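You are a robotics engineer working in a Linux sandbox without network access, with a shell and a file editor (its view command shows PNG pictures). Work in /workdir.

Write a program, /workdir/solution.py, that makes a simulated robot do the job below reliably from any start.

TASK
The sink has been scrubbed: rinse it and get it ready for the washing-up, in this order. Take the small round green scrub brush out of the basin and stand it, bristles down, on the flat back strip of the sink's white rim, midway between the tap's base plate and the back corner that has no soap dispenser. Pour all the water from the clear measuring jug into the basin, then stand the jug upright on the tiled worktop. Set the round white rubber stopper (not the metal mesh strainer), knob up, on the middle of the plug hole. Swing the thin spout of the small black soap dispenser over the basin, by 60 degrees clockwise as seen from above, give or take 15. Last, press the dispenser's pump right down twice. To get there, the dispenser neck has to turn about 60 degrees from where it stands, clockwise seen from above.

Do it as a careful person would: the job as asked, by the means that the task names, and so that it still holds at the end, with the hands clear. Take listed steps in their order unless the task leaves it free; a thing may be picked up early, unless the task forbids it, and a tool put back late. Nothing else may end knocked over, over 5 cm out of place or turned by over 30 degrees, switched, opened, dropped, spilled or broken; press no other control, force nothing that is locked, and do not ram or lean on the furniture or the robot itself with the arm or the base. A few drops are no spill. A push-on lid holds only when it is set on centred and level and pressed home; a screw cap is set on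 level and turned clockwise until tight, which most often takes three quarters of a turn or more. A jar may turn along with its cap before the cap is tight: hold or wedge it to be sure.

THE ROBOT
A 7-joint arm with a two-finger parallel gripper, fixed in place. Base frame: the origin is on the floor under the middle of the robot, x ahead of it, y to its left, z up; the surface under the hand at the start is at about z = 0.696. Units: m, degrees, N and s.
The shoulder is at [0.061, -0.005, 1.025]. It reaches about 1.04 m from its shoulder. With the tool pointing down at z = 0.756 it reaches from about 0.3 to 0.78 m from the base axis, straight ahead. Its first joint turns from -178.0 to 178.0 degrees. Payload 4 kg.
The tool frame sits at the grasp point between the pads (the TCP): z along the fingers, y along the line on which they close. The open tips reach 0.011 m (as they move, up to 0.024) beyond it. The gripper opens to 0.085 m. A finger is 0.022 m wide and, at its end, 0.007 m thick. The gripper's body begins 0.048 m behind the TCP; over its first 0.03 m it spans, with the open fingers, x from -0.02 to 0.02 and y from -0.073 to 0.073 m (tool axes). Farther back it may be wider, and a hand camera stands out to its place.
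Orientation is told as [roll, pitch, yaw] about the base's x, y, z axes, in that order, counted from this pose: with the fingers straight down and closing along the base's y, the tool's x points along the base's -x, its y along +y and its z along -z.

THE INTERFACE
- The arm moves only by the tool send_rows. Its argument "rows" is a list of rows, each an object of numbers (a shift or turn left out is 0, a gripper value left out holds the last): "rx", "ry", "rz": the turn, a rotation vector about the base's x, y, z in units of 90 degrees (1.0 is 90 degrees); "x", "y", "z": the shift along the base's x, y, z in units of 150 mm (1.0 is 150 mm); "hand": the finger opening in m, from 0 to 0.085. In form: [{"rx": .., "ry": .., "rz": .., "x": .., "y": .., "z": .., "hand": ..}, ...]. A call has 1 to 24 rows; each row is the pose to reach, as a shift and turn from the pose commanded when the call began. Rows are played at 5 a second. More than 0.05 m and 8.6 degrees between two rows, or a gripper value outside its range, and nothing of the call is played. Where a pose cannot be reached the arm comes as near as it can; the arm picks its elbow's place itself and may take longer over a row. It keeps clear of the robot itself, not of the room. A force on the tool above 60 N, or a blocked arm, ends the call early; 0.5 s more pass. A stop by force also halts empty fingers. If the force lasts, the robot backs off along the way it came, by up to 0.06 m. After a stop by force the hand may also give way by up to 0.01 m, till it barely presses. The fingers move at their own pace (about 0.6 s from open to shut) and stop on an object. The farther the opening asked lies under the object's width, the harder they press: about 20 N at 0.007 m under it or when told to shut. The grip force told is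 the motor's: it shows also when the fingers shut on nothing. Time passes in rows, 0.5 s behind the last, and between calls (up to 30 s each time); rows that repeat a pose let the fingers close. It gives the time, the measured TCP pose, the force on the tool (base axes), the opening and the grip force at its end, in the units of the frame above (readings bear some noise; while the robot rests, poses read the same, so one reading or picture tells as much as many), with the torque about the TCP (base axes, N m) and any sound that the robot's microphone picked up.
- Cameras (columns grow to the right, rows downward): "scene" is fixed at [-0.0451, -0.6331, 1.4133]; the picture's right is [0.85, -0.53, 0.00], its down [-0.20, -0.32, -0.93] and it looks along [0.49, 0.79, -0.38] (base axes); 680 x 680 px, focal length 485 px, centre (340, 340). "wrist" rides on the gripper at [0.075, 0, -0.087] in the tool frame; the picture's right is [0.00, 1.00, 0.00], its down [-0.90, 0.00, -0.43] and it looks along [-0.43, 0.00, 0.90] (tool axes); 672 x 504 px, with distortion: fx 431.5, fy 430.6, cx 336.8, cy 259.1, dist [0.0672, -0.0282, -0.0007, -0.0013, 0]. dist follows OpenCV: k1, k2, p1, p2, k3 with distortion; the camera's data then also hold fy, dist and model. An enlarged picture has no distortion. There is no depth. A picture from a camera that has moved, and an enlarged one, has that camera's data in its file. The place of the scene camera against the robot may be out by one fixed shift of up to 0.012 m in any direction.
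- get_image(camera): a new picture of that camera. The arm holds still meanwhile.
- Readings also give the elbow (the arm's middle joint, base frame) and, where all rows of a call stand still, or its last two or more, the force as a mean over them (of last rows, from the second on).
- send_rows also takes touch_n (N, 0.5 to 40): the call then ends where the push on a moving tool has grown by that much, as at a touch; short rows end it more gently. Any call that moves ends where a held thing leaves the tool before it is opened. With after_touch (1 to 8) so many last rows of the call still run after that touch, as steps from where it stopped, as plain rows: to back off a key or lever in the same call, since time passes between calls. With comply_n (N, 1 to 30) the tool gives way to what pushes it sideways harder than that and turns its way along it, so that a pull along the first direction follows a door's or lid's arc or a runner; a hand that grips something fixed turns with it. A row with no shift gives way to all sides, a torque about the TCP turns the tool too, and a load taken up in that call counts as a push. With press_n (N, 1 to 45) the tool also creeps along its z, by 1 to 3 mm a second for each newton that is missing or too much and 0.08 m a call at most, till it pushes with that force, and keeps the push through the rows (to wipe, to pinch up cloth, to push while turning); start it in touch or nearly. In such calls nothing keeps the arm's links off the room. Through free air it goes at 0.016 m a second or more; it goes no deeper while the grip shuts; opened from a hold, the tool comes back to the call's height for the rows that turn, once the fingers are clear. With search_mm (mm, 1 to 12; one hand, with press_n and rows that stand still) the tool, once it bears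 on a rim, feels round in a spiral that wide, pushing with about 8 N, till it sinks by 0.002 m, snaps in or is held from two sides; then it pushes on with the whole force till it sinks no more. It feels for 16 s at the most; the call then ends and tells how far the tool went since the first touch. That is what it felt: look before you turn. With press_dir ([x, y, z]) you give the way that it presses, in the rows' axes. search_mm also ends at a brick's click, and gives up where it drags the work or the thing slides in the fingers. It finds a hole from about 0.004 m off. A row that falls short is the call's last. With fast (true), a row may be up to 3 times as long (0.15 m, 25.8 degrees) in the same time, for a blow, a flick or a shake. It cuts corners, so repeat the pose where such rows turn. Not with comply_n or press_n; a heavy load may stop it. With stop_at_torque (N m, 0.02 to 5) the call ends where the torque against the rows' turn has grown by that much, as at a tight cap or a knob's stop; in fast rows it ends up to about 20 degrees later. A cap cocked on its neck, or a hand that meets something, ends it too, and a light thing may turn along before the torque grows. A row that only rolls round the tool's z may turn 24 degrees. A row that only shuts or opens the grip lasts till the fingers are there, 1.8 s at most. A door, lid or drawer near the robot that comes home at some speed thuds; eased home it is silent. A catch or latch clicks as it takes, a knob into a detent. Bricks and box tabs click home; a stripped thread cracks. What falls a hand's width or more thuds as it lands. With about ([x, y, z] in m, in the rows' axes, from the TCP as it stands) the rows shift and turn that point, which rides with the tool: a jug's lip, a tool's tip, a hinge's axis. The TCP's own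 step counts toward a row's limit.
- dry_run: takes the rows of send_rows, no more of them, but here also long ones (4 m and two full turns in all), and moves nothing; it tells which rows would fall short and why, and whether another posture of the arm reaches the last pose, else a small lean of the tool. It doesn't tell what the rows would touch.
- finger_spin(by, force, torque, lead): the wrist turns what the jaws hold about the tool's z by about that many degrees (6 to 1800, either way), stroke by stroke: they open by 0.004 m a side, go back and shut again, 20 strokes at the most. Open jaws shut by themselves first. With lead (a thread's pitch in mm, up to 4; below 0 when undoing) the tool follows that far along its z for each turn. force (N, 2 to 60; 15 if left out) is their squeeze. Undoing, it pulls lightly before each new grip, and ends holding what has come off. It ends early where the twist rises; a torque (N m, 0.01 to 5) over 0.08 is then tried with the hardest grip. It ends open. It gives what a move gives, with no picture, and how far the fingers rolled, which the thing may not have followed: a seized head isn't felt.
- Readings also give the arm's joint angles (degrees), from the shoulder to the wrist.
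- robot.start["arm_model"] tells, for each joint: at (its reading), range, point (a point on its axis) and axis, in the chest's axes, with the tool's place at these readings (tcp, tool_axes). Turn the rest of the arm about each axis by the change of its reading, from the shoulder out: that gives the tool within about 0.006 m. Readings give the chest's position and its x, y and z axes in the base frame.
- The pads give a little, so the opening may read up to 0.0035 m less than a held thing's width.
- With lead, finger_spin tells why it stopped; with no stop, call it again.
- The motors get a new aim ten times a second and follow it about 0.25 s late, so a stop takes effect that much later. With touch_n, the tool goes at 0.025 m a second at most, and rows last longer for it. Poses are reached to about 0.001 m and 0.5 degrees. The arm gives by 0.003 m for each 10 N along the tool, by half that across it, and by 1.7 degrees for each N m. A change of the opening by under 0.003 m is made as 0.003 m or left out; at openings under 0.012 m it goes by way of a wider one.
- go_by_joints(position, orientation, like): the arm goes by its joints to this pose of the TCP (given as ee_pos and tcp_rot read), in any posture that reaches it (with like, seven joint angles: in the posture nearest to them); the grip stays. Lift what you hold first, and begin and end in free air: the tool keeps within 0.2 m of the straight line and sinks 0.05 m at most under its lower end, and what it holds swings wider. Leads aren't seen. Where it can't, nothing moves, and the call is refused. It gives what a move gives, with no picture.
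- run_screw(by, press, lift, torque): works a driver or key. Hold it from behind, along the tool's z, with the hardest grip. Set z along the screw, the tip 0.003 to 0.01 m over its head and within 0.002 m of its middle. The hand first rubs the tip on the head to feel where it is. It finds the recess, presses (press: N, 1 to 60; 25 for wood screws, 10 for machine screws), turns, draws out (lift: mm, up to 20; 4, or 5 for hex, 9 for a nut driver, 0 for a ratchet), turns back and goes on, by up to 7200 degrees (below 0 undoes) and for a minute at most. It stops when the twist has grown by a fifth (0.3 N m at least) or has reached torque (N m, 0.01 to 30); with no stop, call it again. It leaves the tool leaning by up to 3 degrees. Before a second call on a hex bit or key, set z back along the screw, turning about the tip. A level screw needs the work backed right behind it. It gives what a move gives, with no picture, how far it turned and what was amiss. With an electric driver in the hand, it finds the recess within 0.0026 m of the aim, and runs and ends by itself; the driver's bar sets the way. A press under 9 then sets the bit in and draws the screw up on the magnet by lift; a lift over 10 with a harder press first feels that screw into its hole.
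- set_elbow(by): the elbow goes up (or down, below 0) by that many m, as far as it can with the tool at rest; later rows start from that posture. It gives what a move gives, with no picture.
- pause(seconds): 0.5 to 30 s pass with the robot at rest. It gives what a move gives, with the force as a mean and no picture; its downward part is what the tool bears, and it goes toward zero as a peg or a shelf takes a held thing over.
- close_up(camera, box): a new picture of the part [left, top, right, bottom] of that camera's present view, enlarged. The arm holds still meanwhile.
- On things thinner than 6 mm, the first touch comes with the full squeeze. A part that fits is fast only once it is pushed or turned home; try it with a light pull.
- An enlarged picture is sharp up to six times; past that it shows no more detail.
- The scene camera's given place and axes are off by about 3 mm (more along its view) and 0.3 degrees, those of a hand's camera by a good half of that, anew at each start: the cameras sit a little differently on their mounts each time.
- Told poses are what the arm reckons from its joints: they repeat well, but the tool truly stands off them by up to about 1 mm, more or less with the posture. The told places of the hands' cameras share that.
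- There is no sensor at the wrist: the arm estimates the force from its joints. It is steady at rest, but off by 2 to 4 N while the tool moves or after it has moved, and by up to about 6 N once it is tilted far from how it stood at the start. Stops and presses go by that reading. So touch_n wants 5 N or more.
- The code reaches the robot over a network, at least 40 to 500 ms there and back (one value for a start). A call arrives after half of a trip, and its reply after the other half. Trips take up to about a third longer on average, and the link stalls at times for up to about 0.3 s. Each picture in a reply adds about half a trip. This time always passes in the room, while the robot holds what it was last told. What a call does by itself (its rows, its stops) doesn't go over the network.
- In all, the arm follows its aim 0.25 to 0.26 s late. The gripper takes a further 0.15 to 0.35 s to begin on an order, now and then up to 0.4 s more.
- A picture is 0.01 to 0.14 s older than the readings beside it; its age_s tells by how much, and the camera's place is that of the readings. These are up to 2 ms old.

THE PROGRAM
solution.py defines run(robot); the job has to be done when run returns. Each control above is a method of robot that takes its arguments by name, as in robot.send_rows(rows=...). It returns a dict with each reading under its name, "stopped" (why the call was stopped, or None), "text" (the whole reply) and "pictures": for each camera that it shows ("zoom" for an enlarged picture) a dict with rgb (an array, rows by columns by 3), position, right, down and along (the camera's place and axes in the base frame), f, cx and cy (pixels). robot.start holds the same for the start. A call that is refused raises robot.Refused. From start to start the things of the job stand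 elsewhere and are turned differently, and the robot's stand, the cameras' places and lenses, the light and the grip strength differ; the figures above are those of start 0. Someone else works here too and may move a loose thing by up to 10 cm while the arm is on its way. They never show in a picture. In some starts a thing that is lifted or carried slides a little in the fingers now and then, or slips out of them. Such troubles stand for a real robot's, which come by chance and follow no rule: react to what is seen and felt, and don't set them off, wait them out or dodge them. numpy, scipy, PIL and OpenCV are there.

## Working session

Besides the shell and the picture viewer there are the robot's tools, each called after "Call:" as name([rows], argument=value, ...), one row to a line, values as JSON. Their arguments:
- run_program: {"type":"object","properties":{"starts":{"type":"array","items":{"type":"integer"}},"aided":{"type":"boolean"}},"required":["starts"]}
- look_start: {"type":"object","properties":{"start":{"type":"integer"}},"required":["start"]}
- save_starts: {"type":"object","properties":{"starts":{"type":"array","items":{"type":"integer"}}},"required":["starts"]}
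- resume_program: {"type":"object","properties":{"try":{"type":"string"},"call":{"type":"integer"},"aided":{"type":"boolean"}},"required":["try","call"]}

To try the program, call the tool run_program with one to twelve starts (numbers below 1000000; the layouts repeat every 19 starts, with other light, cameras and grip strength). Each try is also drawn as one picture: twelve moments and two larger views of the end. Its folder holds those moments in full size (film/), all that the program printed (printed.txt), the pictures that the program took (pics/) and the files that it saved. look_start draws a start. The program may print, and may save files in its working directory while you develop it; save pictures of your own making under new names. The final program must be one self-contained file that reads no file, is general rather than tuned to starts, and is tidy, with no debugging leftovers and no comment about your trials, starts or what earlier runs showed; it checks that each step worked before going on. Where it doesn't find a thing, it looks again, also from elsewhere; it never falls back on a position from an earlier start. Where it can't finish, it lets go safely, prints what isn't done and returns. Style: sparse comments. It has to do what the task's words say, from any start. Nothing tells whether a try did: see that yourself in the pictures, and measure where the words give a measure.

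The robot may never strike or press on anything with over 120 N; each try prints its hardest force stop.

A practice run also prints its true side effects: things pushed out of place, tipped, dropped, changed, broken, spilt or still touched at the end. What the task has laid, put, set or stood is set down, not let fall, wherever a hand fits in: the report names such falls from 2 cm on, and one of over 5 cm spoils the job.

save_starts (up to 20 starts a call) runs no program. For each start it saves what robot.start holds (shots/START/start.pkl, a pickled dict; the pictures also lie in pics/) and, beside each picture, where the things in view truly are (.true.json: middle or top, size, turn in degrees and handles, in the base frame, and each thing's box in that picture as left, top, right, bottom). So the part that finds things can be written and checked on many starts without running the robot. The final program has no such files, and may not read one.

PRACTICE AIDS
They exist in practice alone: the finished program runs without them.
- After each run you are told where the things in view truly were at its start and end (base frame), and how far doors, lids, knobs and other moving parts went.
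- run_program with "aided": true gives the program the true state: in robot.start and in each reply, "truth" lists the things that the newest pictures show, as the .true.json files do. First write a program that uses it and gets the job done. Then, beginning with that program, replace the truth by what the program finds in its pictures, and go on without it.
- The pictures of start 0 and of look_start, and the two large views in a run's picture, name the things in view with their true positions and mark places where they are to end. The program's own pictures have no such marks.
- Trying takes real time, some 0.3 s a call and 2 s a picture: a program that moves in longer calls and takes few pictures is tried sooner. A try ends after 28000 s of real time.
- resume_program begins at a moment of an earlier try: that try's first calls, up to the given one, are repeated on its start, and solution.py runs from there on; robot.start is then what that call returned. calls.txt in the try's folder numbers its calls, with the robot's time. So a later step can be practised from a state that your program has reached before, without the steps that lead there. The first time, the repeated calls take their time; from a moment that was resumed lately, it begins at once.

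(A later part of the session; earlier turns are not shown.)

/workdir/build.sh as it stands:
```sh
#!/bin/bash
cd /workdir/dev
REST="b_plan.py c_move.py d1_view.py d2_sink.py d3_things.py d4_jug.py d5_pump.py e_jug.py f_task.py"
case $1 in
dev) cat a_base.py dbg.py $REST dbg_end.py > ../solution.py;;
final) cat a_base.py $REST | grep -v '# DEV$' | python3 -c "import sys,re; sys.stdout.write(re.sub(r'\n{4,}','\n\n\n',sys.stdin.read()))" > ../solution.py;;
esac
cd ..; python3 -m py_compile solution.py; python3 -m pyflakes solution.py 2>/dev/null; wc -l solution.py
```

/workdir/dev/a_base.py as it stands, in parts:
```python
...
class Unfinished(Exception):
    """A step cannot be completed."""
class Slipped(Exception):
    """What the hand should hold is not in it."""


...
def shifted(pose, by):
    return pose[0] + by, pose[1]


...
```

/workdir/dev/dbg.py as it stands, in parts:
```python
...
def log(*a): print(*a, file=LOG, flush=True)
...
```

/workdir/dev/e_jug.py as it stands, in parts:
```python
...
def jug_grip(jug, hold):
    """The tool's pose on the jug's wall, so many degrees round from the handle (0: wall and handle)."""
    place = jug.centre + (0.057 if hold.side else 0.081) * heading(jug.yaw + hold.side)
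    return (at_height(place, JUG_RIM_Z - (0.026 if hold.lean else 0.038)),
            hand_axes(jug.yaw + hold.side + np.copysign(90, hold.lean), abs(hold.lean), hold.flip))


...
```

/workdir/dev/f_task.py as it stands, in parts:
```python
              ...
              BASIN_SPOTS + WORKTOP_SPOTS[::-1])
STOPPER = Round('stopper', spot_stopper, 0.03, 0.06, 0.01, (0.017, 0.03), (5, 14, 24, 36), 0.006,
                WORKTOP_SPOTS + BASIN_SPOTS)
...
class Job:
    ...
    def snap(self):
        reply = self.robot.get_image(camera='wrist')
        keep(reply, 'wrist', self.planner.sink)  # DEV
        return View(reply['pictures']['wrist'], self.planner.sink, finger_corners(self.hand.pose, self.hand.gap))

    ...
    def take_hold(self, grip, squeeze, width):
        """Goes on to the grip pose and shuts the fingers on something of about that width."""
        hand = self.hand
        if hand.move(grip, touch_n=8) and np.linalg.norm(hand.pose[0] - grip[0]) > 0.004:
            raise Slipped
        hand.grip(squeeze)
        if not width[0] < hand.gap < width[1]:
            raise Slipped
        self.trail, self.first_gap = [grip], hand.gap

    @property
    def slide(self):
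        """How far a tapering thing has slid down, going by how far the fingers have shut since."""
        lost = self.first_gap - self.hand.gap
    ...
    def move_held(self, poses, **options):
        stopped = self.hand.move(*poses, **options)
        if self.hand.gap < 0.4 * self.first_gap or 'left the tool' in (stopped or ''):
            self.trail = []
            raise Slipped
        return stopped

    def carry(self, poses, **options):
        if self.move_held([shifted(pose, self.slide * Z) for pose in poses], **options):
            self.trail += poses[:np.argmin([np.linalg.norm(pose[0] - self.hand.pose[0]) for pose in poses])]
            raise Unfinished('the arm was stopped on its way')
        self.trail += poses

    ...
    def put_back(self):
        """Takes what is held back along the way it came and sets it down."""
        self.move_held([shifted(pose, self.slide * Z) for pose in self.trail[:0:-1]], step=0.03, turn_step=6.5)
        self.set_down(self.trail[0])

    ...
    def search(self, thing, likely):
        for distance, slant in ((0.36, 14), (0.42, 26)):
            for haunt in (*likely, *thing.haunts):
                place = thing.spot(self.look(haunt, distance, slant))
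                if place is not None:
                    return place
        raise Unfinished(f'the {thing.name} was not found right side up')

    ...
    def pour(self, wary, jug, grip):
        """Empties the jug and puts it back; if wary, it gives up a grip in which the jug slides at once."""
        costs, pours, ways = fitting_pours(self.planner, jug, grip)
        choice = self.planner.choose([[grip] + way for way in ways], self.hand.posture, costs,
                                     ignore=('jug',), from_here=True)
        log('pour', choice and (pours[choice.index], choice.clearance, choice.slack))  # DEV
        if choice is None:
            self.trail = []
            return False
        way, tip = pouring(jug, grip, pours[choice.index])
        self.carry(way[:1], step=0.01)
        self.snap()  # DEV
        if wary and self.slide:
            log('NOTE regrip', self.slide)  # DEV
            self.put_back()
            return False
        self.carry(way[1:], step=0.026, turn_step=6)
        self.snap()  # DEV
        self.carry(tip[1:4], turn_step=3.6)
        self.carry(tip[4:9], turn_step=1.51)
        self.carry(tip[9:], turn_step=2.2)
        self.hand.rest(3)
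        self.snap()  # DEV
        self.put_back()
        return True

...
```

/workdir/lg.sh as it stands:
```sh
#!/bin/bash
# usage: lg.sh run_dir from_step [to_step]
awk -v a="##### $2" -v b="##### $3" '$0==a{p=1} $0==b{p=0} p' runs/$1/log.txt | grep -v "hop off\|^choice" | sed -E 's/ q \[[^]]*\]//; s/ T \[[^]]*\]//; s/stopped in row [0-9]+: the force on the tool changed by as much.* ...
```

```bash
cd /workdir && W=150 ./lg.sh 015_start215 set_stopper swing_spout | sed -E 's/brush \[[^;]*;//; s/jug \[[^;]*;//' | sed -n 9,26p; W=250 ./lg.sh 015_start220 rinse set_stopper | sed -E 's/brush \[[^;]*;//; s/stopper \[[^;]*;//' | grep -v "gap 0.08\|still\|water\|^ jug\|^pour" | cut -c1-120| head -44
```

```text
 fits [(0.86, ([0.0563, 0.4326, 0.903 ]))]
 t 238.7 [0.0493 0.4179 0.9692] z [ 0.17 0.37 -0.91] F [1.1 1. 0.2] gap 0.0603 0.1 
shot 23 wrist  stopper [0.057 0.429 0.917] yaw -90.0 tilt 0;  
 fits [(0.74, ([0.0565, 0.4321, 0.903 ]))]
 t 239.9 [0.0501 0.4168 0.9697] z [ 0.17 0.37 -0.91] F [ 0.4 -0. 0.3] gap 0.0603 0.1 
 t 242.0 [0.0567 0.4326 0.9326] z [ 0.17 0.37 -0.91] F [-0.3 0.7 1.3] gap 0.0603 0.2 
 t 244.0 [0.0568 0.4313 0.9363] z [ 0.17 0.37 -0.91] F [ 0. 0.6 -0.7] gap 0.0229 25.8 stopped in row 1: the held thing left the tool; the commanded po
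 t 245.4 [0.0565 0.4328 0.9831] z [ 0.16 0.37 -0.91] F [ 0.5 0.2 -0.8] gap 0.0229 25.7 
shot 24 wrist  stopper [0.055 0.431 0.964] yaw -89.0 tilt 0;  
 t 251.1 [-0.0144 0.0953 0.7605] z [ 0.34 0.23 -0.91] F [ 0. 2. -1.1] gap 0.0229 25.7 
 t 252.5 [0.0021 0.0017 0.7605] z [ 0.37 0.18 -0.91] F [ 1. 0.1 -0.2] gap 0.0229 25.5 
 t 256.0 [0.0019 0.0013 0.7293] z [ 0.37 0.18 -0.91] F [2.5 0.4 0.4] gap 0.0229 26.2 TOUCH
touch 0.0032999999999999696
 t 257.6 [0.0019 0.0012 0.7292] z [ 0.37 0.18 -0.91] F [1.8 1.1 0.7] gap 0.0603 0.0 
 t 261.4 [-0.0291 -0.0132 0.8034] z [ 0.37 0.18 -0.91] F [-0.5 -0.6 -1.8] gap 0.0603 0.1 
 t 262.8 [-0.0288 -0.0132 0.8035] z [ 0.37 0.18 -0.91] F [-0.3 -0.9 -2. ] gap 0.0853 0.0 
shot 25 wrist  stopper [0.002 0. 0.71 ] yaw -130.0 tilt 0;  
 fits [(0.88, ([0.0015, 0.003 , 0.696 ]))]
##### rinse
shot 8 wrist   jug [-0.264 0.544 0.975] yaw 37.0 tilt 0; 
shot 9 wrist   jug [-0.264 0.544 0.975] yaw 37.0 tilt 0; 
shot 10 wrist   jug [-0.264 0.544 0.975] yaw 37.0 tilt 0; 
shot 11 wrist   jug [-0.264 0.544 0.975] yaw 37.0 tilt 0; 
 t 113.3 [-0.2057 0.5877 1.0112] z [-0. 0. -1.] F [ 0.1 -1.6 2.9] gap 0.0509 35.9 
 t 115.6 [-0.2044 0.5882 1.0697] z [ 0. -0. -1.] F [-0.6 -1.6 -5.4] gap 0.0498 32.0 
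shot 12 wrist   jug [-0.26 0.551 1.032] yaw 36.0 tilt 0; 
NOTE regrip 0.015400000000000053
 t 117.0 [-0.2045 0.5883 1.0839] z [-0. -0. -1.] F [ 0.6 -1.1 -5.1] gap 0.0498 32.0 
 t 122.5 [-0.2054 0.588 1.0263] z [ 0. 0. -1.] F [ 0.5 -0.4 -3.7] gap 0.0498 31.6 
 t 124.9 [-0.2044 0.5885 1.0126] z [-0.01 -0. -1. ] F [ 0.2 -0.9 -1.8] gap 0.0498 32.3 TOUCH
touch 0.0036000000000000476
shot 13 wrist   jug [-0.26 0.551 0.975] yaw 36.0 tilt 0; 
shot 14 wrist   jug [-0.26 0.551 0.975] yaw 36.0 tilt 0; 
shot 15 wrist   jug [-0.26 0.551 0.975] yaw 36.0 tilt 0; 
shot 16 wrist   jug [-0.26 0.551 0.975] yaw 36.0 tilt 0; 
 t 160.3 [-0.1995 0.5929 1.0108] z [-0.01 -0. -1. ] F [-1.1 -2.5 2.2] gap 0.0509 36.2 
 t 162.6 [-0.1994 0.5934 1.0696] z [ 0.01 0. -1. ] F [-1.2 -2.5 -4.9] gap 0.0498 32.7 
shot 17 wrist   jug [-0.255 0.557 1.033] yaw 35.0 tilt 0; 
NOTE regrip 0.015400000000000053
 t 164.0 [-0.1993 0.5937 1.0847] z [ 0. -0. -1.] F [ 0.3 -0. -6. ] gap 0.0498 32.8 
 t 169.7 [-0.1992 0.5936 1.0263] z [ 0. -0. -1.] F [-0.8 -0.1 -3.9] gap 0.0498 32.4 
 t 172.2 [-0.1989 0.5936 1.012 ] z [-0. -0. -1.] F [-0.1 -0.7 -2.5] gap 0.0498 32.4 TOUCH
touch 0.0030000000000001137
shot 18 wrist   jug [-0.255 0.556 0.975] yaw 35.0 tilt 0; 
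shot 19 wrist   jug [-0.255 0.556 0.975] yaw 35.0 tilt 0; 
shot 20 wrist   jug [-0.255 0.556 0.975] yaw 35.0 tilt 0; 
shot 21 wrist   jug [-0.255 0.556 0.975] yaw 35.0 tilt 0; 
 t 206.2 [-0.1945 0.5978 1.0108] z [-0. 0. -1.] F [-1.8 -0.6 3.7] gap 0.0509 35.6 
 t 208.5 [-0.1942 0.5986 1.0693] z [ 0. -0. -1.] F [-0. -0.3 -6.1] gap 0.0498 31.5 
shot 22 wrist   jug [-0.25 0.562 1.033] yaw 34.0 tilt 0; 
NOTE regrip 0.015400000000000053
 t 209.9 [-0.1936 0.5992 1.0835] z [ 0. -0. -1.] F [ 0.4 0.4 -5.9] gap 0.0498 31.7 
 t 215.6 [-0.1939 0.599 1.0261] z [ 0. -0. -1.] F [ 0.7 -1.1 -3.3] gap 0.0498 31.2 
 t 218.1 [-0.1934 0.5987 1.0123] z [-0. 0. -1.] F [-0.1 -0.1 -1.2] gap 0.0498 31.2 TOUCH
touch 0.0033000000000000806
shot 23 wrist   jug [-0.25 0.562 0.975] yaw 34.0 tilt 0; 
shot 24 wrist   jug [-0.25 0.562 0.975] yaw 34.0 tilt 0; 
shot 25 wrist   jug [-0.25 0.562 0.975] yaw 34.0 tilt 0; 
shot 26 wrist   jug [-0.25 0.562 0.975] yaw 34.0 tilt 0; 
 t 253.9 [-0.1909 0.602 1.0115] z [-0. -0. -1.] F [-1. -2.8 3.3] gap 0.0502 35.4 
 t 256.1 [-0.1891 0.6023 1.0693] z [-0. 0. -1.] F [ 0.1 -0.8 -4.6] gap 0.0498 35.0 
shot 27 wrist   jug [-0.246 0.567 1.033] yaw 32.0 tilt 0; 
```

```bash
cd /workdir && cat > dev/gaps.py <<'E'
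import glob,re,sys
for d in sorted(p for a in sys.argv[1:] for p in glob.glob('/workdir/runs/%s*'%a)):
    tag='';seq=[];out=[]
    for l in open(d+'/log.txt'):
        if l.startswith('#####'): tag=l.split()[1]
        if tag!='rinse': continue
        if l.startswith(' t '):
            m=re.search(r'gap (\S+) (\S+)',l); g,f=float(m[1]),float(m[2])
            if f>5 and g>.001:
                v='%.1f'%(1000*g)
                if not seq or seq[-1]!=v: seq.append(v)
                ff=f
            elif seq: out.append(' '.join(seq)+' t%.0f(%.0fN)'%(t,ff)); seq=[]
        if l.startswith('touch'): t=1000*float(l.split()[1])
    print(d[-12:].replace('_start',':'),' | '.join(out))
E
python3 dev/gaps.py 012 013 014 015 | grep " t"
```

```text
/012:41 50.3 50.0 t2(23N)
/012:42 5.3 t5(36N) | 49.9 48.8 48.0 t16(34N)
/012:49 50.0 t3(36N)
/013:23 5.1 t5(30N) | 50.0 t2(30N)
/013:28 12.5 10.7 t6(28N) | 49.9 48.7 48.4 t24(22N)
/013:29 50.0 t2(38N)
/013:31 6.1 5.1 t4(24N) | 49.9 t2(25N)
/013:33 7.9 5.8 t24(26N) | 50.0 49.3 t8(23N)
/013:35 50.4 t1(37N)
014:200 49.9 t3(35N)
014:201 50.1 50.4 t1(29N)
014:203 50.1 t2(31N)
014:205 50.0 t3(33N)
014:207 50.4 49.6 t4(25N)
014:208 6.8 6.1 4.9 t17(29N) | 50.5 50.2 t3(28N)
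014:209 7.3 6.5 t5(20N) | 50.5 50.0 t2(18N)
014:210 12.9 11.2 t7(43N) | 50.1 49.3 t7(37N)
014:211 5.2 t4(31N) | 49.9 t2(31N)
015:202 5.6 5.3 t5(23N) | 50.0 t2(23N)
015:204 6.4 5.6 5.3 t9(20N) | 50.4 50.1 t3(19N)
015:206 49.6 50.0 t2(29N)
015:212 50.0 t2(27N)
015:213 5.0 t6(40N) | 50.0 t2(39N)
015:214 50.0 t2(20N)
015:215 5.7 5.2 t6(25N) | 49.9 50.4 t1(25N)
015:216 50.0 t2(36N)
015:217 6.4 5.6 5.9 t5(32N) | 50.1 t2(31N)
015:218 12.0 10.5 t6(36N) | 50.7 49.5 t4(32N) | 50.1 t3(32N)
015:219 49.9 t2(27N)
015:220 50.9 49.8 t4(32N) | 50.9 49.8 t3(32N) | 50.9 49.8 t3(31N) | 50.2 49.8 49.0 48.6 t8(31N)
```

```bash
cd /workdir/dev && python3 - <<'E'
s=open('e_jug.py').read()
s=s.replace("(0.057 if hold.side else 0.081)","(0.057 if hold.side else 0.077)")
open('e_jug.py','w').write(s)
s=open('f_task.py').read()
s=s.replace("spot_stopper, 0.03, 0.06","spot_stopper, 0.032, 0.06")
s=s.replace('''        """Goes on to the grip pose and shuts the fingers on something of about that width."""''','''        """Goes on to the grip pose, shuts the fingers on something of about that width and takes its weight."""''')
s=s.replace('''        self.trail, self.first_gap = [grip], hand.gap

''','''        self.trail, self.first_gap = [grip], hand.gap
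        self.move_held([shifted(grip, 0.009 * Z)] * 2, step=0.004)
        self.first_gap = hand.gap

''')
s=s.replace('''        self.carry(way[:1], step=0.01)
        self.snap()  # DEV
        if wary and self.slide:
            log('NOTE regrip', self.slide)  # DEV
            self.put_back()
            return False
        self.carry(way[1:], step=0.026, turn_step=6)
        self.snap()  # DEV
''','''        for poses, step in ((way[:1], 0.01), (way[1:], 0.026)):
            self.carry(poses, step=step)
            self.snap()  # DEV
            if wary and self.slide:
                log('NOTE regrip', self.slide)  # DEV
                self.put_back()
                return False
''')
s=s.replace("if wary, it gives up a grip in which the jug slides at once.","if wary, it gives up a grip in which the jug slides on the way.")
open('f_task.py','w').write(s)
E
grep -n "def pour" -A32 f_task.py | head -40; cd ..; ./build.sh dev; cat dev/d2_sink.py
```

```text
345:    def pour(self, wary, jug, grip):
346-        """Empties the jug and puts it back; if wary, it gives up a grip in which the jug slides on the way."""
347-        costs, pours, ways = fitting_pours(self.planner, jug, grip)
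348-        choice = self.planner.choose([[grip] + way for way in ways], self.hand.posture, costs,
349-                                     ignore=('jug',), from_here=True)
350-        log('pour', choice and (pours[choice.index], choice.clearance, choice.slack))  # DEV
351-        if choice is None:
352-            self.trail = []
353-            return False
354-        way, tip = pouring(jug, grip, pours[choice.index])
355-        for poses, step in ((way[:1], 0.01), (way[1:], 0.026)):
356-            self.carry(poses, step=step)
357-            self.snap()  # DEV
358-            if wary and self.slide:
359-                log('NOTE regrip', self.slide)  # DEV
360-                self.put_back()
361-                return False
362-        self.carry(tip[1:4], turn_step=3.6)
363-        self.carry(tip[4:9], turn_step=1.51)
364-        self.carry(tip[9:], turn_step=2.2)
365-        self.hand.rest(3)
366-        self.snap()  # DEV
367-        self.put_back()
368-        return True
369-
370-    def rinse(self):
371-        hand, planner = self.hand, self.planner
372-        poured, known = False, ()
373-        for attempt in range(12):
374-            jug, depth = self.find_jug(known)
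375-            empty, home = poured and depth < 0.015, well_on_worktop(jug)
376-            if empty and home:
377-                return
1502 solution.py


# ---------------------------------------------------------------- finding the sink

def sink_edges(step):
    """The outlines of the rim and of the tap's plate, with normals toward the white side."""
    rim, rim_out = rounded_box(RIM, 0.032, RIM_Z - 0.006, step)
    plate, plate_out = rounded_box(PLATE, 0.032, RIM_Z + 0.003, step)
    return np.vstack([rim, plate]), np.vstack([-rim_out, plate_out])


def spot_sink(views):
    """The sink's frame, roughly, from views in the base frame; and how well its outline fits."""
    grid = level_grid((0.45, 0.0, RIM_Z - 0.004), 0.85, 0.008)
    field = sum(slopes(view.plan(view.white, grid), 1.0, 0.07) for view in views)
    points, normals = sink_edges(0.008)
    found = []
    for yaw in np.arange(-100, 101, 1.5):
        score = match(field, grid, points, (normals @ turn(Z, yaw).T)[:, :2], yaw)
        ahead = grid @ heading(yaw)
        fit, place = peak(score * ((ahead > 0.35) & (ahead < 0.8)), grid)
        found.append((fit, *place[:2], yaw))
    fit, *frame = max(found)
    return Frame(*frame), fit


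def fit_sink(views):
    """The shift and turn that bring the sink's outlines onto the views, and the share that fits."""
    points, normals = sink_edges(0.008)
    change = np.zeros(3)
    for width in (0.016, 0.008, 0.004, 0.002):
        images = [blur(view.white, 400 * width) for view in views]

        def fits(change):
            axes = turn(Z, change[2])
            return np.hstack([contrast(view, image, points @ axes.T + at_height(change, 0), normals @ axes.T, width, 0.4)
                              for view, image in zip(views, images)])

        change, _ = polish(lambda change: np.nanmean(fits(change)), change, (width, width, 100 * width))
    return change, np.nanmean(fits(change))
```

```bash
cd /workdir/dev && python3 - <<'E'
s=open('f_task.py').read()
s=s.replace('''        if choice is None:
            self.trail = []
            return False
        way, tip''','''        if choice is None:
            self.put_back()
            return False
        way, tip''')
s=s.replace('''            raise Unfinished('the arm was stopped on its way')
''','''            self.put_back()
            raise Slipped
''')
s=s.replace('''    def carry(self, poses, **options):
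''','''    def carry(self, poses, **options):
        """Moves what is held; if the arm is stopped on the way, it is put back."""
''')
s=s.replace('''        self.move_held([shifted(grip, 0.009 * Z)] * 2, step=0.004)''','''        self.move_held([shifted(grip, 0.009 * Z)], step=0.003)''')
open('f_task.py','w').write(s)
s=open('a_base.py').read()
s=s.replace('''"""What the hand should hold is not in it."""''','''"""The hand did not get or keep its hold, and another attempt is needed."""''')
open('a_base.py','w').write(s)
E
cd ..; ./build.sh dev
```

```text
1504 solution.py
```

Call:
run_program(starts=[221,222,223,224,225,226,227,228,229,230,231,232], aided=true)

```text
start 221: the program ran to its end; ended at 381 s after 178 calls; force stops 0; side effects: none; picture: runs/016_start221/film.png
truly, at the start (base frame, m): palm scrub brush middle [0.707, -0.008, 0.723], turned -42.0 degrees; sink ledge top [0.832, 0.325, 0.915], turned -90.0 degrees; measuring jug middle [0.304, 0.597, 0.975], turned -2.0 degrees; white sink middle [0.656, 0.099, 0.673], turned -90.0 degrees; rubber sink stopper middle [0.64, 0.51, 0.917], turned -90.0 degrees; plug hole top [0.583, 0.081, 0.696], turned -90.0 degrees; dispenser neck middle [0.82, -0.107, 0.942], turned to 60.0 degrees (shut 0.0, open 60.0); soap pump middle [0.816, -0.109, 0.961], slid to -0.0 (shut 0.0, open 0.013); tap spout middle [0.71, 0.1, 1.256], turned to 0.0 degrees (shut 0.0, open 55.0)
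truly, at the end (base frame, m): palm scrub brush middle [0.83, 0.327, 0.942], turned -17.0 degrees; measuring jug middle [0.299, 0.599, 0.975], turned -104.0 degrees; white sink middle [0.656, 0.099, 0.673], turned -90.0 degrees; rubber sink stopper middle [0.582, 0.08, 0.71], turned -101.0 degrees; plug hole top [0.583, 0.081, 0.696], turned -90.0 degrees; dispenser neck middle [0.82, -0.107, 0.942], turned to 0.0 degrees (shut 0.0, open 60.0); soap pump middle [0.816, -0.105, 0.961], slid to -0.0 (shut 0.0, open 0.013); tap spout middle [0.71, 0.1, 1.256], turned to 0.0 degrees (shut 0.0, open 55.0)
truly, parts that move: dispenser neck turns from 0 (shut) to 60 (open) degrees: 60 at the start, -0 to 60 on the way, 0 at the end; soap pump slides from 0 (shut) to 13 (open) mm: -0 at the start, -0 to 13 on the way, -0 at the end; tap spout turns from 0 (shut) to 55 (open) degrees: 0 at the start, 0 to 0 on the way, 0 at the end; tap lever turns from 0 (shut) to 28 (open) degrees: 0 at the start, 0 to 0 on the way, 0 at the end; temperature knob turns from 0 (shut) to 80 (open) degrees: -0 at the start, -0 to -0 on the way, -0 at the end; cream cleanser flip lid turns from 0 (shut) to 150 (open) degrees: -0 at the start, -0 to -0 on the way, -0 at the end; top drawer slides from 0 (shut) to 640 (open) mm: 0 at the start, 0 to 0 on the way, 0 at the end; end cupboard drawer slides from 0 (shut) to 545 (open) mm: 0 at the start, 0 to 0 on the way, 0 at the end
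All steps are done.

start 222: the program ran to its end; ended at 306 s after 154 calls; force stops 0; side effects: none; picture: runs/016_start222/film.png
truly, at the start (base frame, m): palm scrub brush middle [0.71, -0.142, 0.724], turned -170.0 degrees; sink ledge top [0.832, 0.225, 0.915], turned -90.0 degrees; measuring jug middle [0.313, 0.599, 0.975], turned -112.0 degrees; white sink middle [0.655, -0.001, 0.673], turned -90.0 degrees; rubber sink stopper middle [0.64, 0.41, 0.917], turned -90.0 degrees; plug hole top [0.583, -0.019, 0.696], turned -90.0 degrees; dispenser neck middle [0.82, -0.207, 0.942], turned to 60.0 degrees (shut 0.0, open 60.0); soap pump middle [0.816, -0.209, 0.961], slid to -0.0 (shut 0.0, open 0.013); tap spout middle [0.71, 0.0, 1.256], turned to 0.0 degrees (shut 0.0, open 55.0)
truly, at the end (base frame, m): palm scrub brush middle [0.834, 0.227, 0.942], turned -120.0 degrees; sink ledge top [0.832, 0.225, 0.915], turned -90.0 degrees; measuring jug middle [0.313, 0.598, 0.975], turned -112.0 degrees; white sink middle [0.655, -0.001, 0.673], turned -90.0 degrees; rubber sink stopper middle [0.585, -0.02, 0.71], turned -160.0 degrees; plug hole top [0.583, -0.019, 0.696], turned -90.0 degrees; dispenser neck middle [0.82, -0.207, 0.942], turned to 2.0 degrees (shut 0.0, open 60.0); soap pump middle [0.816, -0.205, 0.961], slid to -0.0 (shut 0.0, open 0.013); tap spout middle [0.71, 0.0, 1.256], turned to 0.0 degrees (shut 0.0, open 55.0); tap lever middle [0.825, -0.074, 1.05], turned to 0.0 degrees (shut 0.0, open 28.0); temperature knob middle [0.819, -0.064, 1.018], turned to -0.0 degrees (shut 0.0, open 80.0)
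truly, parts that move: dispenser neck turns from 0 (shut) to 60 (open) degrees: 60 at the start, 2 to 60 on the way, 2 at the end; soap pump slides from 0 (shut) to 13 (open) mm: -0 at the start, -0 to 13 on the way, -0 at the end; tap spout turns from 0 (shut) to 55 (open) degrees: 0 at the start, 0 to 0 on the way, 0 at the end; tap lever turns from 0 (shut) to 28 (open) degrees: 0 at the start, 0 to 0 on the way, 0 at the end; temperature knob turns from 0 (shut) to 80 (open) degrees: -0 at the start, -0 to -0 on the way, -0 at the end; cream cleanser flip lid turns from 0 (shut) to 150 (open) degrees: -0 at the start, -0 to -0 on the way, -0 at the end; top drawer slides from 0 (shut) to 640 (open) mm: 0 at the start, 0 to 0 on the way, 0 at the end
All steps are done.

start 223: the program ran to its end; ended at 369 s after 182 calls; force stops 0; side effects: none; picture: runs/016_start223/film.png
truly, at the start (base frame, m): palm scrub brush middle [0.66, -0.098, 0.724], turned 31.0 degrees; sink ledge top [0.782, 0.275, 0.915], turned -90.0 degrees; measuring jug middle [0.245, 0.717, 0.975], turned -116.0 degrees; white sink middle [0.606, 0.049, 0.673], turned -90.0 degrees; rubber sink stopper middle [0.59, 0.46, 0.917], turned -90.0 degrees; plug hole top [0.533, 0.031, 0.696], turned -90.0 degrees; soap pump middle [0.766, -0.159, 0.961], slid to -0.0 (shut 0.0, open 0.013); tap spout middle [0.66, 0.05, 1.256], turned to 0.0 degrees (shut 0.0, open 55.0)
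truly, at the end (base frame, m): palm scrub brush middle [0.78, 0.276, 0.942], turned 60.0 degrees; sink ledge top [0.782, 0.275, 0.915], turned -90.0 degrees; measuring jug middle [0.248, 0.549, 0.975], turned -106.0 degrees; white sink middle [0.606, 0.049, 0.673], turned -90.0 degrees; rubber sink stopper middle [0.534, 0.031, 0.71], turned -130.0 degrees; plug hole top [0.533, 0.031, 0.696], turned -90.0 degrees; dispenser neck middle [0.77, -0.157, 0.942], turned to -0.4 degrees (shut 0.0, open 60.0); soap pump middle [0.766, -0.155, 0.961], slid to -0.0 (shut 0.0, open 0.013); tap spout middle [0.66, 0.05, 1.256], turned to 0.0 degrees (shut 0.0, open 55.0); tap lever middle [0.775, -0.024, 1.05], turned to 0.0 degrees (shut 0.0, open 28.0); temperature knob middle [0.769, -0.014, 1.018], turned to -0.0 degrees (shut 0.0, open 80.0)
truly, parts that move: soap pump slides from 0 (shut) to 13 (open) mm: -0 at the start, -0 to 13 on the way, -0 at the end; tap spout turns from 0 (shut) to 55 (open) degrees: 0 at the start, 0 to 0 on the way, 0 at the end; tap lever turns from 0 (shut) to 28 (open) degrees: 0 at the start, 0 to 0 on the way, 0 at the end; temperature knob turns from 0 (shut) to 80 (open) degrees: -0 at the start, -0 to -0 on the way, -0 at the end; dispenser neck turns from 0 (shut) to 60 (open) degrees: 60 at the start, -0.4 to 60 on the way, -0.4 at the end; cream cleanser flip lid turns from 0 (shut) to 150 (open) degrees: -0 at the start, -0 to -0 on the way, -0 at the end; spray bottle trigger turns from 0 (shut) to 20 (open) degrees: -0 at the start, -0 to -0 on the way, -0 at the end; top drawer slides from 0 (shut) to 640 (open) mm: 0 at the start, 0 to 0 on the way, 0 at the end
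All steps are done.

start 224: the program ran to its end; ended at 360 s after 192 calls; force stops 0; side effects: none; picture: runs/016_start224/film.png
truly, at the start (base frame, m): palm scrub brush middle [0.659, -0.11, 0.724], turned 10.0 degrees; sink ledge top [0.782, 0.275, 0.915], turned -90.0 degrees; measuring jug middle [0.247, 0.548, 0.975], turned -10.0 degrees; white sink middle [0.606, 0.049, 0.673], turned -90.0 degrees; rubber sink stopper middle [0.59, 0.46, 0.917], turned -90.0 degrees; plug hole top [0.533, 0.031, 0.696], turned -90.0 degrees; soap pump middle [0.766, -0.159, 0.961], slid to -0.0 (shut 0.0, open 0.013); tap spout middle [0.66, 0.05, 1.256], turned to 0.0 degrees (shut 0.0, open 55.0)
truly, at the end (base frame, m): palm scrub brush middle [0.779, 0.272, 0.942], turned 40.0 degrees; sink ledge top [0.782, 0.275, 0.915], turned -90.0 degrees; measuring jug middle [0.246, 0.546, 0.975], turned -6.0 degrees; white sink middle [0.606, 0.049, 0.673], turned -90.0 degrees; rubber sink stopper middle [0.534, 0.028, 0.71], turned -131.0 degrees; plug hole top [0.533, 0.031, 0.696], turned -90.0 degrees; dispenser neck middle [0.77, -0.157, 0.942], turned to -0.3 degrees (shut 0.0, open 60.0); soap pump middle [0.766, -0.155, 0.961], slid to -0.0 (shut 0.0, open 0.013); tap spout middle [0.66, 0.05, 1.256], turned to 0.0 degrees (shut 0.0, open 55.0); tap lever middle [0.775, -0.024, 1.05], turned to 0.0 degrees (shut 0.0, open 28.0); temperature knob middle [0.769, -0.014, 1.018], turned to -0.0 degrees (shut 0.0, open 80.0)
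truly, parts that move: soap pump slides from 0 (shut) to 13 (open) mm: -0 at the start, -0 to 13 on the way, -0 at the end; tap spout turns from 0 (shut) to 55 (open) degrees: 0 at the start, 0 to 0 on the way, 0 at the end; tap lever turns from 0 (shut) to 28 (open) degrees: 0 at the start, 0 to 0 on the way, 0 at the end; temperature knob turns from 0 (shut) to 80 (open) degrees: -0 at the start, -0 to -0 on the way, -0 at the end; dispenser neck turns from 0 (shut) to 60 (open) degrees: 60 at the start, -0.3 to 60 on the way, -0.3 at the end; cream cleanser flip lid turns from 0 (shut) to 150 (open) degrees: -0 at the start, -0 to -0 on the way, -0 at the end; end cupboard drawer slides from 0 (shut) to 545 (open) mm: 0 at the start, 0 to 0 on the way, 0 at the end; top drawer slides from 0 (shut) to 640 (open) mm: 0 at the start, 0 to 0 on the way, 0 at the end
All steps are done.

start 225: the program ran to its end; ended at 312 s after 167 calls; force stops 0; side effects: none; picture: runs/016_start225/film.png
truly, at the start (base frame, m): palm scrub brush middle [0.656, -0.008, 0.723], turned 163.0 degrees; sink ledge top [0.782, 0.325, 0.915], turned -90.0 degrees; measuring jug middle [0.267, 0.625, 0.975], turned -83.0 degrees; white sink middle [0.606, 0.099, 0.673], turned -90.0 degrees; rubber sink stopper middle [0.59, 0.51, 0.917], turned -90.0 degrees; plug hole top [0.533, 0.081, 0.696], turned -90.0 degrees; dispenser neck middle [0.77, -0.107, 0.942], turned to 60.0 degrees (shut 0.0, open 60.0); soap pump middle [0.766, -0.109, 0.961], slid to -0.0 (shut 0.0, open 0.013); tap spout middle [0.66, 0.1, 1.256], turned to 0.0 degrees (shut 0.0, open 55.0); tap lever middle [0.775, 0.026, 1.05], turned to 0.0 degrees (shut 0.0, open 28.0)
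truly, at the end (base frame, m): palm scrub brush middle [0.785, 0.326, 0.942], turned -150.0 degrees; sink ledge top [0.782, 0.325, 0.915], turned -90.0 degrees; measuring jug middle [0.307, 0.711, 0.975], turned -82.0 degrees; white sink middle [0.606, 0.099, 0.673], turned -90.0 degrees; rubber sink stopper middle [0.534, 0.082, 0.71], turned -103.0 degrees; plug hole top [0.533, 0.081, 0.696], turned -90.0 degrees; dispenser neck middle [0.77, -0.107, 0.942], turned to 2.1 degrees (shut 0.0, open 60.0); soap pump middle [0.766, -0.105, 0.961], slid to -0.0 (shut 0.0, open 0.013); tap spout middle [0.66, 0.1, 1.256], turned to 0.0 degrees (shut 0.0, open 55.0); tap lever middle [0.775, 0.026, 1.05], turned to 0.0 degrees (shut 0.0, open 28.0); temperature knob middle [0.77, 0.036, 1.018], turned to -0.0 degrees (shut 0.0, open 80.0)
truly, parts that move: dispenser neck turns from 0 (shut) to 60 (open) degrees: 60 at the start, 2 to 60 on the way, 2.1 at the end; soap pump slides from 0 (shut) to 13 (open) mm: -0 at the start, -0 to 13 on the way, -0 at the end; tap spout turns from 0 (shut) to 55 (open) degrees: 0 at the start, 0 to 0 on the way, 0 at the end; tap lever turns from 0 (shut) to 28 (open) degrees: 0 at the start, 0 to 0 on the way, 0 at the end; temperature knob turns from 0 (shut) to 80 (open) degrees: -0 at the start, -0 to -0 on the way, -0 at the end; window sash turns from 0 (shut) to 80 (open) degrees: 0 at the start, 0 to 0 on the way, 0 at the end; top drawer slides from 0 (shut) to 640 (open) mm: 0 at the start, 0 to 0 on the way, 0 at the end
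All steps are done.

start 226: the program ran to its end; ended at 309 s after 156 calls; force stops 0; side effects: none; picture: runs/016_start226/film.png
truly, at the start (base frame, m): palm scrub brush middle [0.268, -0.636, 0.723], turned -107.0 degrees; sink ledge top [0.606, -0.5, 0.915], turned -135.0 degrees; measuring jug middle [0.527, 0.19, 0.975], turned -134.0 degrees; white sink middle [0.321, -0.535, 0.673], turned -135.0 degrees; tiled worktop top [1.054, 0.318, 0.903], turned -135.0 degrees; rubber sink stopper middle [0.601, -0.233, 0.917], turned -135.0 degrees; plug hole top [0.257, -0.496, 0.696], turned -135.0 degrees; soap pump middle [0.288, -0.796, 0.961], slid to -0.0 (shut 0.0, open 0.013); tap spout middle [0.361, -0.573, 1.256], turned to 0.0 degrees (shut 0.0, open 55.0)
truly, at the end (base frame, m): palm scrub brush middle [0.606, -0.5, 0.942], turned -80.0 degrees; sink ledge top [0.606, -0.5, 0.915], turned -135.0 degrees; measuring jug middle [0.527, 0.19, 0.975], turned -134.0 degrees; white sink middle [0.321, -0.535, 0.673], turned -135.0 degrees; tiled worktop top [1.054, 0.318, 0.903], turned -135.0 degrees; rubber sink stopper middle [0.256, -0.496, 0.71], turned 147.0 degrees; plug hole top [0.257, -0.496, 0.696], turned -135.0 degrees; dispenser neck middle [0.292, -0.797, 0.942], turned to 0.0 degrees (shut 0.0, open 60.0); soap pump middle [0.291, -0.792, 0.961], slid to -0.0 (shut 0.0, open 0.013); tap spout middle [0.361, -0.573, 1.256], turned to 0.0 degrees (shut 0.0, open 55.0)
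truly, parts that move: soap pump slides from 0 (shut) to 13 (open) mm: -0 at the start, -0 to 13 on the way, -0 at the end; tap spout turns from 0 (shut) to 55 (open) degrees: 0 at the start, 0 to 0 on the way, 0 at the end; tap lever turns from 0 (shut) to 28 (open) degrees: 0 at the start, 0 to 0 on the way, 0 at the end; temperature knob turns from 0 (shut) to 80 (open) degrees: -0 at the start, -0 to -0 on the way, -0 at the end; dispenser neck turns from 0 (shut) to 60 (open) degrees: 60 at the start, -0.1 to 60 on the way, 0 at the end; cream cleanser flip lid turns from 0 (shut) to 150 (open) degrees: -0 at the start, -0 to -0 on the way, -0 at the end; top drawer slides from 0 (shut) to 640 (open) mm: 0 at the start, 0 to 0 on the way, 0 at the end; left sink cupboard door turns from 0 (shut) to 88 (open) degrees: 0 at the start, 0 to 0 on the way, 0 at the end
All steps are done.

start 227: the program ran to its end; ended at 413 s after 186 calls; force stops 0; side effects: none; picture: runs/016_start227/film.png
truly, at the start (base frame, m): palm scrub brush middle [0.657, -0.028, 0.723], turned -82.0 degrees; sink ledge top [0.782, 0.325, 0.915], turned -90.0 degrees; measuring jug middle [0.287, 0.682, 0.975], turned -165.0 degrees; white sink middle [0.606, 0.099, 0.673], turned -90.0 degrees; rubber sink stopper middle [0.59, 0.51, 0.917], turned -90.0 degrees; plug hole top [0.533, 0.081, 0.696], turned -90.0 degrees; dispenser neck middle [0.77, -0.107, 0.942], turned to 60.0 degrees (shut 0.0, open 60.0); soap pump middle [0.766, -0.109, 0.961], slid to -0.0 (shut 0.0, open 0.013); tap spout middle [0.66, 0.1, 1.256], turned to 0.0 degrees (shut 0.0, open 55.0)
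truly, at the end (base frame, m): palm scrub brush middle [0.779, 0.329, 0.942], turned -22.0 degrees; sink ledge top [0.782, 0.325, 0.915], turned -90.0 degrees; measuring jug middle [0.262, 0.605, 0.975], turned -109.0 degrees; white sink middle [0.606, 0.099, 0.673], turned -90.0 degrees; rubber sink stopper middle [0.538, 0.082, 0.71], turned -102.0 degrees; plug hole top [0.533, 0.081, 0.696], turned -90.0 degrees; dispenser neck middle [0.77, -0.107, 0.942], turned to 1.7 degrees (shut 0.0, open 60.0); soap pump middle [0.766, -0.105, 0.961], slid to -0.0 (shut 0.0, open 0.013); tap spout middle [0.66, 0.1, 1.256], turned to 0.0 degrees (shut 0.0, open 55.0); tap lever middle [0.775, 0.026, 1.05], turned to 0.0 degrees (shut 0.0, open 28.0); temperature knob middle [0.77, 0.036, 1.018], turned to -0.0 degrees (shut 0.0, open 80.0)
truly, parts that move: dispenser neck turns from 0 (shut) to 60 (open) degrees: 60 at the start, 1.7 to 60 on the way, 1.7 at the end; soap pump slides from 0 (shut) to 13 (open) mm: -0 at the start, -0 to 13 on the way, -0 at the end; tap spout turns from 0 (shut) to 55 (open) degrees: 0 at the start, 0 to 0 on the way, 0 at the end; tap lever turns from 0 (shut) to 28 (open) degrees: 0 at the start, 0 to 0 on the way, 0 at the end; temperature knob turns from 0 (shut) to 80 (open) degrees: -0 at the start, -0 to -0 on the way, -0 at the end; cream cleanser flip lid turns from 0 (shut) to 150 (open) degrees: -0 at the start, -0 to -0 on the way, -0 at the end
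All steps are done.

start 228: the program ran to its end; ended at 372 s after 190 calls; force stops 0; side effects: none; picture: runs/016_start228/film.png
truly, at the start (base frame, m): palm scrub brush middle [0.649, -0.069, 0.723], turned 2.0 degrees; sink ledge top [0.782, 0.275, 0.915], turned -90.0 degrees; measuring jug middle [0.247, 0.666, 0.975], turned 21.0 degrees; white sink middle [0.605, 0.049, 0.673], turned -90.0 degrees; rubber sink stopper middle [0.59, 0.46, 0.917], turned -90.0 degrees; plug hole top [0.533, 0.031, 0.696], turned -90.0 degrees; dispenser neck middle [0.77, -0.157, 0.942], turned to 60.0 degrees (shut 0.0, open 60.0); soap pump middle [0.766, -0.159, 0.961], slid to -0.0 (shut 0.0, open 0.013)
truly, at the end (base frame, m): palm scrub brush middle [0.781, 0.276, 0.942], turned 51.0 degrees; sink ledge top [0.782, 0.275, 0.915], turned -90.0 degrees; measuring jug middle [0.256, 0.543, 0.975], turned -71.0 degrees; white sink middle [0.605, 0.049, 0.673], turned -90.0 degrees; rubber sink stopper middle [0.532, 0.029, 0.71], turned -161.0 degrees; plug hole top [0.533, 0.031, 0.696], turned -90.0 degrees; dispenser neck middle [0.77, -0.157, 0.942], turned to -0.2 degrees (shut 0.0, open 60.0); soap pump middle [0.766, -0.155, 0.961], slid to -0.0 (shut 0.0, open 0.013); tap spout middle [0.66, 0.05, 1.256], turned to 0.0 degrees (shut 0.0, open 55.0); tap lever middle [0.775, -0.023, 1.05], turned to 0.0 degrees (shut 0.0, open 28.0); temperature knob middle [0.769, -0.013, 1.018], turned to -0.0 degrees (shut 0.0, open 80.0)
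truly, parts that move: dispenser neck turns from 0 (shut) to 60 (open) degrees: 60 at the start, -0.3 to 60 on the way, -0.2 at the end; soap pump slides from 0 (shut) to 13 (open) mm: -0 at the start, -0 to 13 on the way, -0 at the end; tap spout turns from 0 (shut) to 55 (open) degrees: 0 at the start, 0 to 0 on the way, 0 at the end; tap lever turns from 0 (shut) to 28 (open) degrees: 0 at the start, 0 to 0 on the way, 0 at the end; temperature knob turns from 0 (shut) to 80 (open) degrees: -0 at the start, -0 to -0 on the way, -0 at the end; cream cleanser flip lid turns from 0 (shut) to 150 (open) degrees: -0 at the start, -0 to -0 on the way, -0 at the end; top drawer slides from 0 (shut) to 640 (open) mm: 0 at the start, 0 to 0 on the way, 0 at the end; left sink cupboard door turns from 0 (shut) to 88 (open) degrees: 0 at the start, 0 to 0 on the way, 0 at the end
All steps are done.

start 229: the program ran to its end; ended at 357 s after 166 calls; force stops 0; side effects: none; picture: runs/016_start229/film.png
truly, at the start (base frame, m): palm scrub brush middle [0.658, -0.018, 0.723], turned 150.0 degrees; sink ledge top [0.782, 0.325, 0.915], turned -90.0 degrees; measuring jug middle [0.257, 0.714, 0.975], turned -109.0 degrees; white sink middle [0.605, 0.099, 0.673], turned -90.0 degrees; rubber sink stopper middle [0.59, 0.51, 0.917], turned -90.0 degrees; plug hole top [0.533, 0.081, 0.696], turned -90.0 degrees; dispenser neck middle [0.77, -0.107, 0.942], turned to 60.0 degrees (shut 0.0, open 60.0); soap pump middle [0.766, -0.109, 0.961], slid to -0.0 (shut 0.0, open 0.013); tap spout middle [0.66, 0.1, 1.256], turned to 0.0 degrees (shut 0.0, open 55.0); tap lever middle [0.775, 0.027, 1.05], turned to 0.0 degrees (shut 0.0, open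 28.0)
truly, at the end (base frame, m): palm scrub brush middle [0.776, 0.326, 0.942], turned -158.0 degrees; sink ledge top [0.782, 0.325, 0.915], turned -90.0 degrees; measuring jug middle [0.259, 0.599, 0.975], turned -107.0 degrees; white sink middle [0.605, 0.099, 0.673], turned -90.0 degrees; rubber sink stopper middle [0.531, 0.081, 0.71], turned -102.0 degrees; plug hole top [0.533, 0.081, 0.696], turned -90.0 degrees; dispenser neck middle [0.77, -0.107, 0.942], turned to 0.1 degrees (shut 0.0, open 60.0); soap pump middle [0.766, -0.105, 0.961], slid to -0.0 (shut 0.0, open 0.013); tap spout middle [0.66, 0.1, 1.256], turned to 0.0 degrees (shut 0.0, open 55.0); tap lever middle [0.775, 0.027, 1.05], turned to 0.0 degrees (shut 0.0, open 28.0)
truly, parts that move: dispenser neck turns from 0 (shut) to 60 (open) degrees: 60 at the start, 0 to 60 on the way, 0.1 at the end; soap pump slides from 0 (shut) to 13 (open) mm: -0 at the start, -0 to 13 on the way, -0 at the end; tap spout turns from 0 (shut) to 55 (open) degrees: 0 at the start, 0 to 0 on the way, 0 at the end; tap lever turns from 0 (shut) to 28 (open) degrees: 0 at the start, 0 to 0 on the way, 0 at the end; temperature knob turns from 0 (shut) to 80 (open) degrees: -0 at the start, -0 to -0 on the way, -0 at the end; cream cleanser flip lid turns from 0 (shut) to 150 (open) degrees: -0 at the start, -0 to -0 on the way, -0 at the end; spray bottle trigger turns from 0 (shut) to 20 (open) degrees: -0 at the start, -0 to -0 on the way, -0 at the end; top drawer slides from 0 (shut) to 640 (open) mm: 0 at the start, 0 to 0 on the way, 0 at the end
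All steps are done.

start 230: the program ran to its end; ended at 430 s after 190 calls; force stops 0; side effects: none; picture: runs/016_start230/film.png
truly, at the start (base frame, m): palm scrub brush middle [0.707, -0.106, 0.723], turned 141.0 degrees; sink ledge top [0.832, 0.275, 0.915], turned -90.0 degrees; measuring jug middle [0.312, 0.536, 0.975], turned 94.0 degrees; white sink middle [0.656, 0.049, 0.673], turned -90.0 degrees; rubber sink stopper middle [0.64, 0.46, 0.917], turned -90.0 degrees; plug hole top [0.583, 0.031, 0.696], turned -90.0 degrees; soap pump middle [0.816, -0.159, 0.961], slid to -0.0 (shut 0.0, open 0.013)
truly, at the end (base frame, m): palm scrub brush middle [0.831, 0.278, 0.942], turned 170.0 degrees; sink ledge top [0.832, 0.275, 0.915], turned -90.0 degrees; measuring jug middle [0.31, 0.546, 0.975], turned -104.0 degrees; white sink middle [0.656, 0.049, 0.673], turned -90.0 degrees; rubber sink stopper middle [0.583, 0.03, 0.71], turned -128.0 degrees; plug hole top [0.583, 0.031, 0.696], turned -90.0 degrees; dispenser neck middle [0.82, -0.157, 0.942], turned to -0.7 degrees (shut 0.0, open 60.0); soap pump middle [0.816, -0.155, 0.961], slid to -0.0 (shut 0.0, open 0.013); tap spout middle [0.71, 0.05, 1.256], turned to 0.0 degrees (shut 0.0, open 55.0); tap lever middle [0.825, -0.024, 1.05], turned to 0.0 degrees (shut 0.0, open 28.0); temperature knob middle [0.819, -0.014, 1.018], turned to -0.0 degrees (shut 0.0, open 80.0)
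truly, parts that move: soap pump slides from 0 (shut) to 13 (open) mm: -0 at the start, -0 to 13 on the way, -0 at the end; tap spout turns from 0 (shut) to 55 (open) degrees: 0 at the start, 0 to 0 on the way, 0 at the end; tap lever turns from 0 (shut) to 28 (open) degrees: 0 at the start, 0 to 0 on the way, 0 at the end; dispenser neck turns from 0 (shut) to 60 (open) degrees: 60 at the start, -0.7 to 60 on the way, -0.7 at the end; temperature knob turns from 0 (shut) to 80 (open) degrees: -0 at the start, -0 to -0 on the way, -0 at the end; cream cleanser flip lid turns from 0 (shut) to 150 (open) degrees: -0 at the start, -0 to -0 on the way, -0 at the end; end cupboard drawer slides from 0 (shut) to 545 (open) mm: 0 at the start, 0 to 0 on the way, 0 at the end; spray bottle trigger turns from 0 (shut) to 20 (open) degrees: -0 at the start, -0 to -0 on the way, -0 at the end
All steps are done.

start 231: the program ran to its end; ended at 469 s after 198 calls; force stops 0; side effects: none; picture: runs/016_start231/film.png
truly, at the start (base frame, m): palm scrub brush middle [0.64, -0.16, 0.723], turned 22.0 degrees; sink ledge top [0.782, 0.225, 0.915], turned -90.0 degrees; measuring jug middle [0.242, 0.51, 0.975], turned 42.0 degrees; white sink middle [0.605, -0.001, 0.673], turned -90.0 degrees; rubber sink stopper middle [0.59, 0.41, 0.917], turned -90.0 degrees; plug hole top [0.533, -0.019, 0.696], turned -90.0 degrees; soap pump middle [0.766, -0.209, 0.961], slid to -0.0 (shut 0.0, open 0.013); tap spout middle [0.66, 0.0, 1.256], turned to 0.0 degrees (shut 0.0, open 55.0)
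truly, at the end (base frame, m): palm scrub brush middle [0.784, 0.228, 0.942], turned 42.0 degrees; sink ledge top [0.782, 0.225, 0.915], turned -90.0 degrees; measuring jug middle [0.245, 0.508, 0.975], turned 40.0 degrees; white sink middle [0.605, -0.001, 0.673], turned -90.0 degrees; rubber sink stopper middle [0.536, -0.018, 0.71], turned -108.0 degrees; plug hole top [0.533, -0.019, 0.696], turned -90.0 degrees; dispenser neck middle [0.77, -0.207, 0.942], turned to 2.8 degrees (shut 0.0, open 60.0); soap pump middle [0.766, -0.205, 0.961], slid to -0.0 (shut 0.0, open 0.013); tap spout middle [0.66, 0.0, 1.256], turned to 0.0 degrees (shut 0.0, open 55.0); tap lever middle [0.775, -0.073, 1.05], turned to 0.0 degrees (shut 0.0, open 28.0); temperature knob middle [0.769, -0.063, 1.018], turned to -0.0 degrees (shut 0.0, open 80.0)
truly, parts that move: soap pump slides from 0 (shut) to 13 (open) mm: -0 at the start, -0 to 13 on the way, -0 at the end; tap spout turns from 0 (shut) to 55 (open) degrees: 0 at the start, 0 to 0 on the way, 0 at the end; tap lever turns from 0 (shut) to 28 (open) degrees: 0 at the start, 0 to 0 on the way, 0 at the end; temperature knob turns from 0 (shut) to 80 (open) degrees: -0 at the start, -0 to -0 on the way, -0 at the end; dispenser neck turns from 0 (shut) to 60 (open) degrees: 60 at the start, 2.8 to 60 on the way, 2.8 at the end; top drawer slides from 0 (shut) to 640 (open) mm: 0 at the start, 0 to 0 on the way, 0 at the end; window sash turns from 0 (shut) to 80 (open) degrees: 0 at the start, 0 to 0 on the way, 0 at the end
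All steps are done.

start 232: the program ran to its end; ended at 419 s after 179 calls; force stops 0; side effects: none; picture: runs/016_start232/film.png
truly, at the start (base frame, m): palm scrub brush middle [0.705, -0.111, 0.723], turned 76.0 degrees; sink ledge top [0.832, 0.225, 0.915], turned -90.0 degrees; measuring jug middle [0.298, 0.577, 0.975], turned 11.0 degrees; white sink middle [0.655, -0.001, 0.673], turned -90.0 degrees; rubber sink stopper middle [0.64, 0.41, 0.917], turned -90.0 degrees; plug hole top [0.583, -0.019, 0.696], turned -90.0 degrees; soap pump middle [0.816, -0.209, 0.961], slid to -0.0 (shut 0.0, open 0.013); sponge middle [0.515, 0.51, 0.919]
truly, at the end (base frame, m): palm scrub brush middle [0.834, 0.228, 0.942], turned 124.0 degrees; sink ledge top [0.832, 0.225, 0.915], turned -90.0 degrees; measuring jug middle [0.298, 0.499, 0.975], turned -105.0 degrees; white sink middle [0.655, -0.001, 0.673], turned -90.0 degrees; rubber sink stopper middle [0.585, -0.018, 0.71], turned -160.0 degrees; plug hole top [0.583, -0.019, 0.696], turned -90.0 degrees; dispenser neck middle [0.82, -0.207, 0.942], turned to 0.6 degrees (shut 0.0, open 60.0); soap pump middle [0.816, -0.205, 0.961], slid to -0.0 (shut 0.0, open 0.013); tap spout middle [0.71, 0.0, 1.256], turned to 0.0 degrees (shut 0.0, open 55.0); tap lever middle [0.825, -0.073, 1.05], turned to 0.0 degrees (shut 0.0, open 28.0); temperature knob middle [0.819, -0.063, 1.018], turned to -0.0 degrees (shut 0.0, open 80.0)
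truly, parts that move: soap pump slides from 0 (shut) to 13 (open) mm: -0 at the start, -0 to 13 on the way, -0 at the end; tap spout turns from 0 (shut) to 55 (open) degrees: 0 at the start, 0 to 0 on the way, 0 at the end; tap lever turns from 0 (shut) to 28 (open) degrees: 0 at the start, 0 to 0 on the way, 0 at the end; temperature knob turns from 0 (shut) to 80 (open) degrees: -0 at the start, -0 to -0 on the way, -0 at the end; dispenser neck turns from 0 (shut) to 60 (open) degrees: 60 at the start, 0.6 to 60 on the way, 0.6 at the end; cream cleanser flip lid turns from 0 (shut) to 150 (open) degrees: -0 at the start, -0 to -0 on the way, -0 at the end; top drawer slides from 0 (shut) to 640 (open) mm: 0 at the start, 0 to 0 on the way, 0 at the end; second drawer slides from 0 (shut) to 640 (open) mm: 0 at the start, 0 to 0 on the way, 0 at the end
All steps are done.
```

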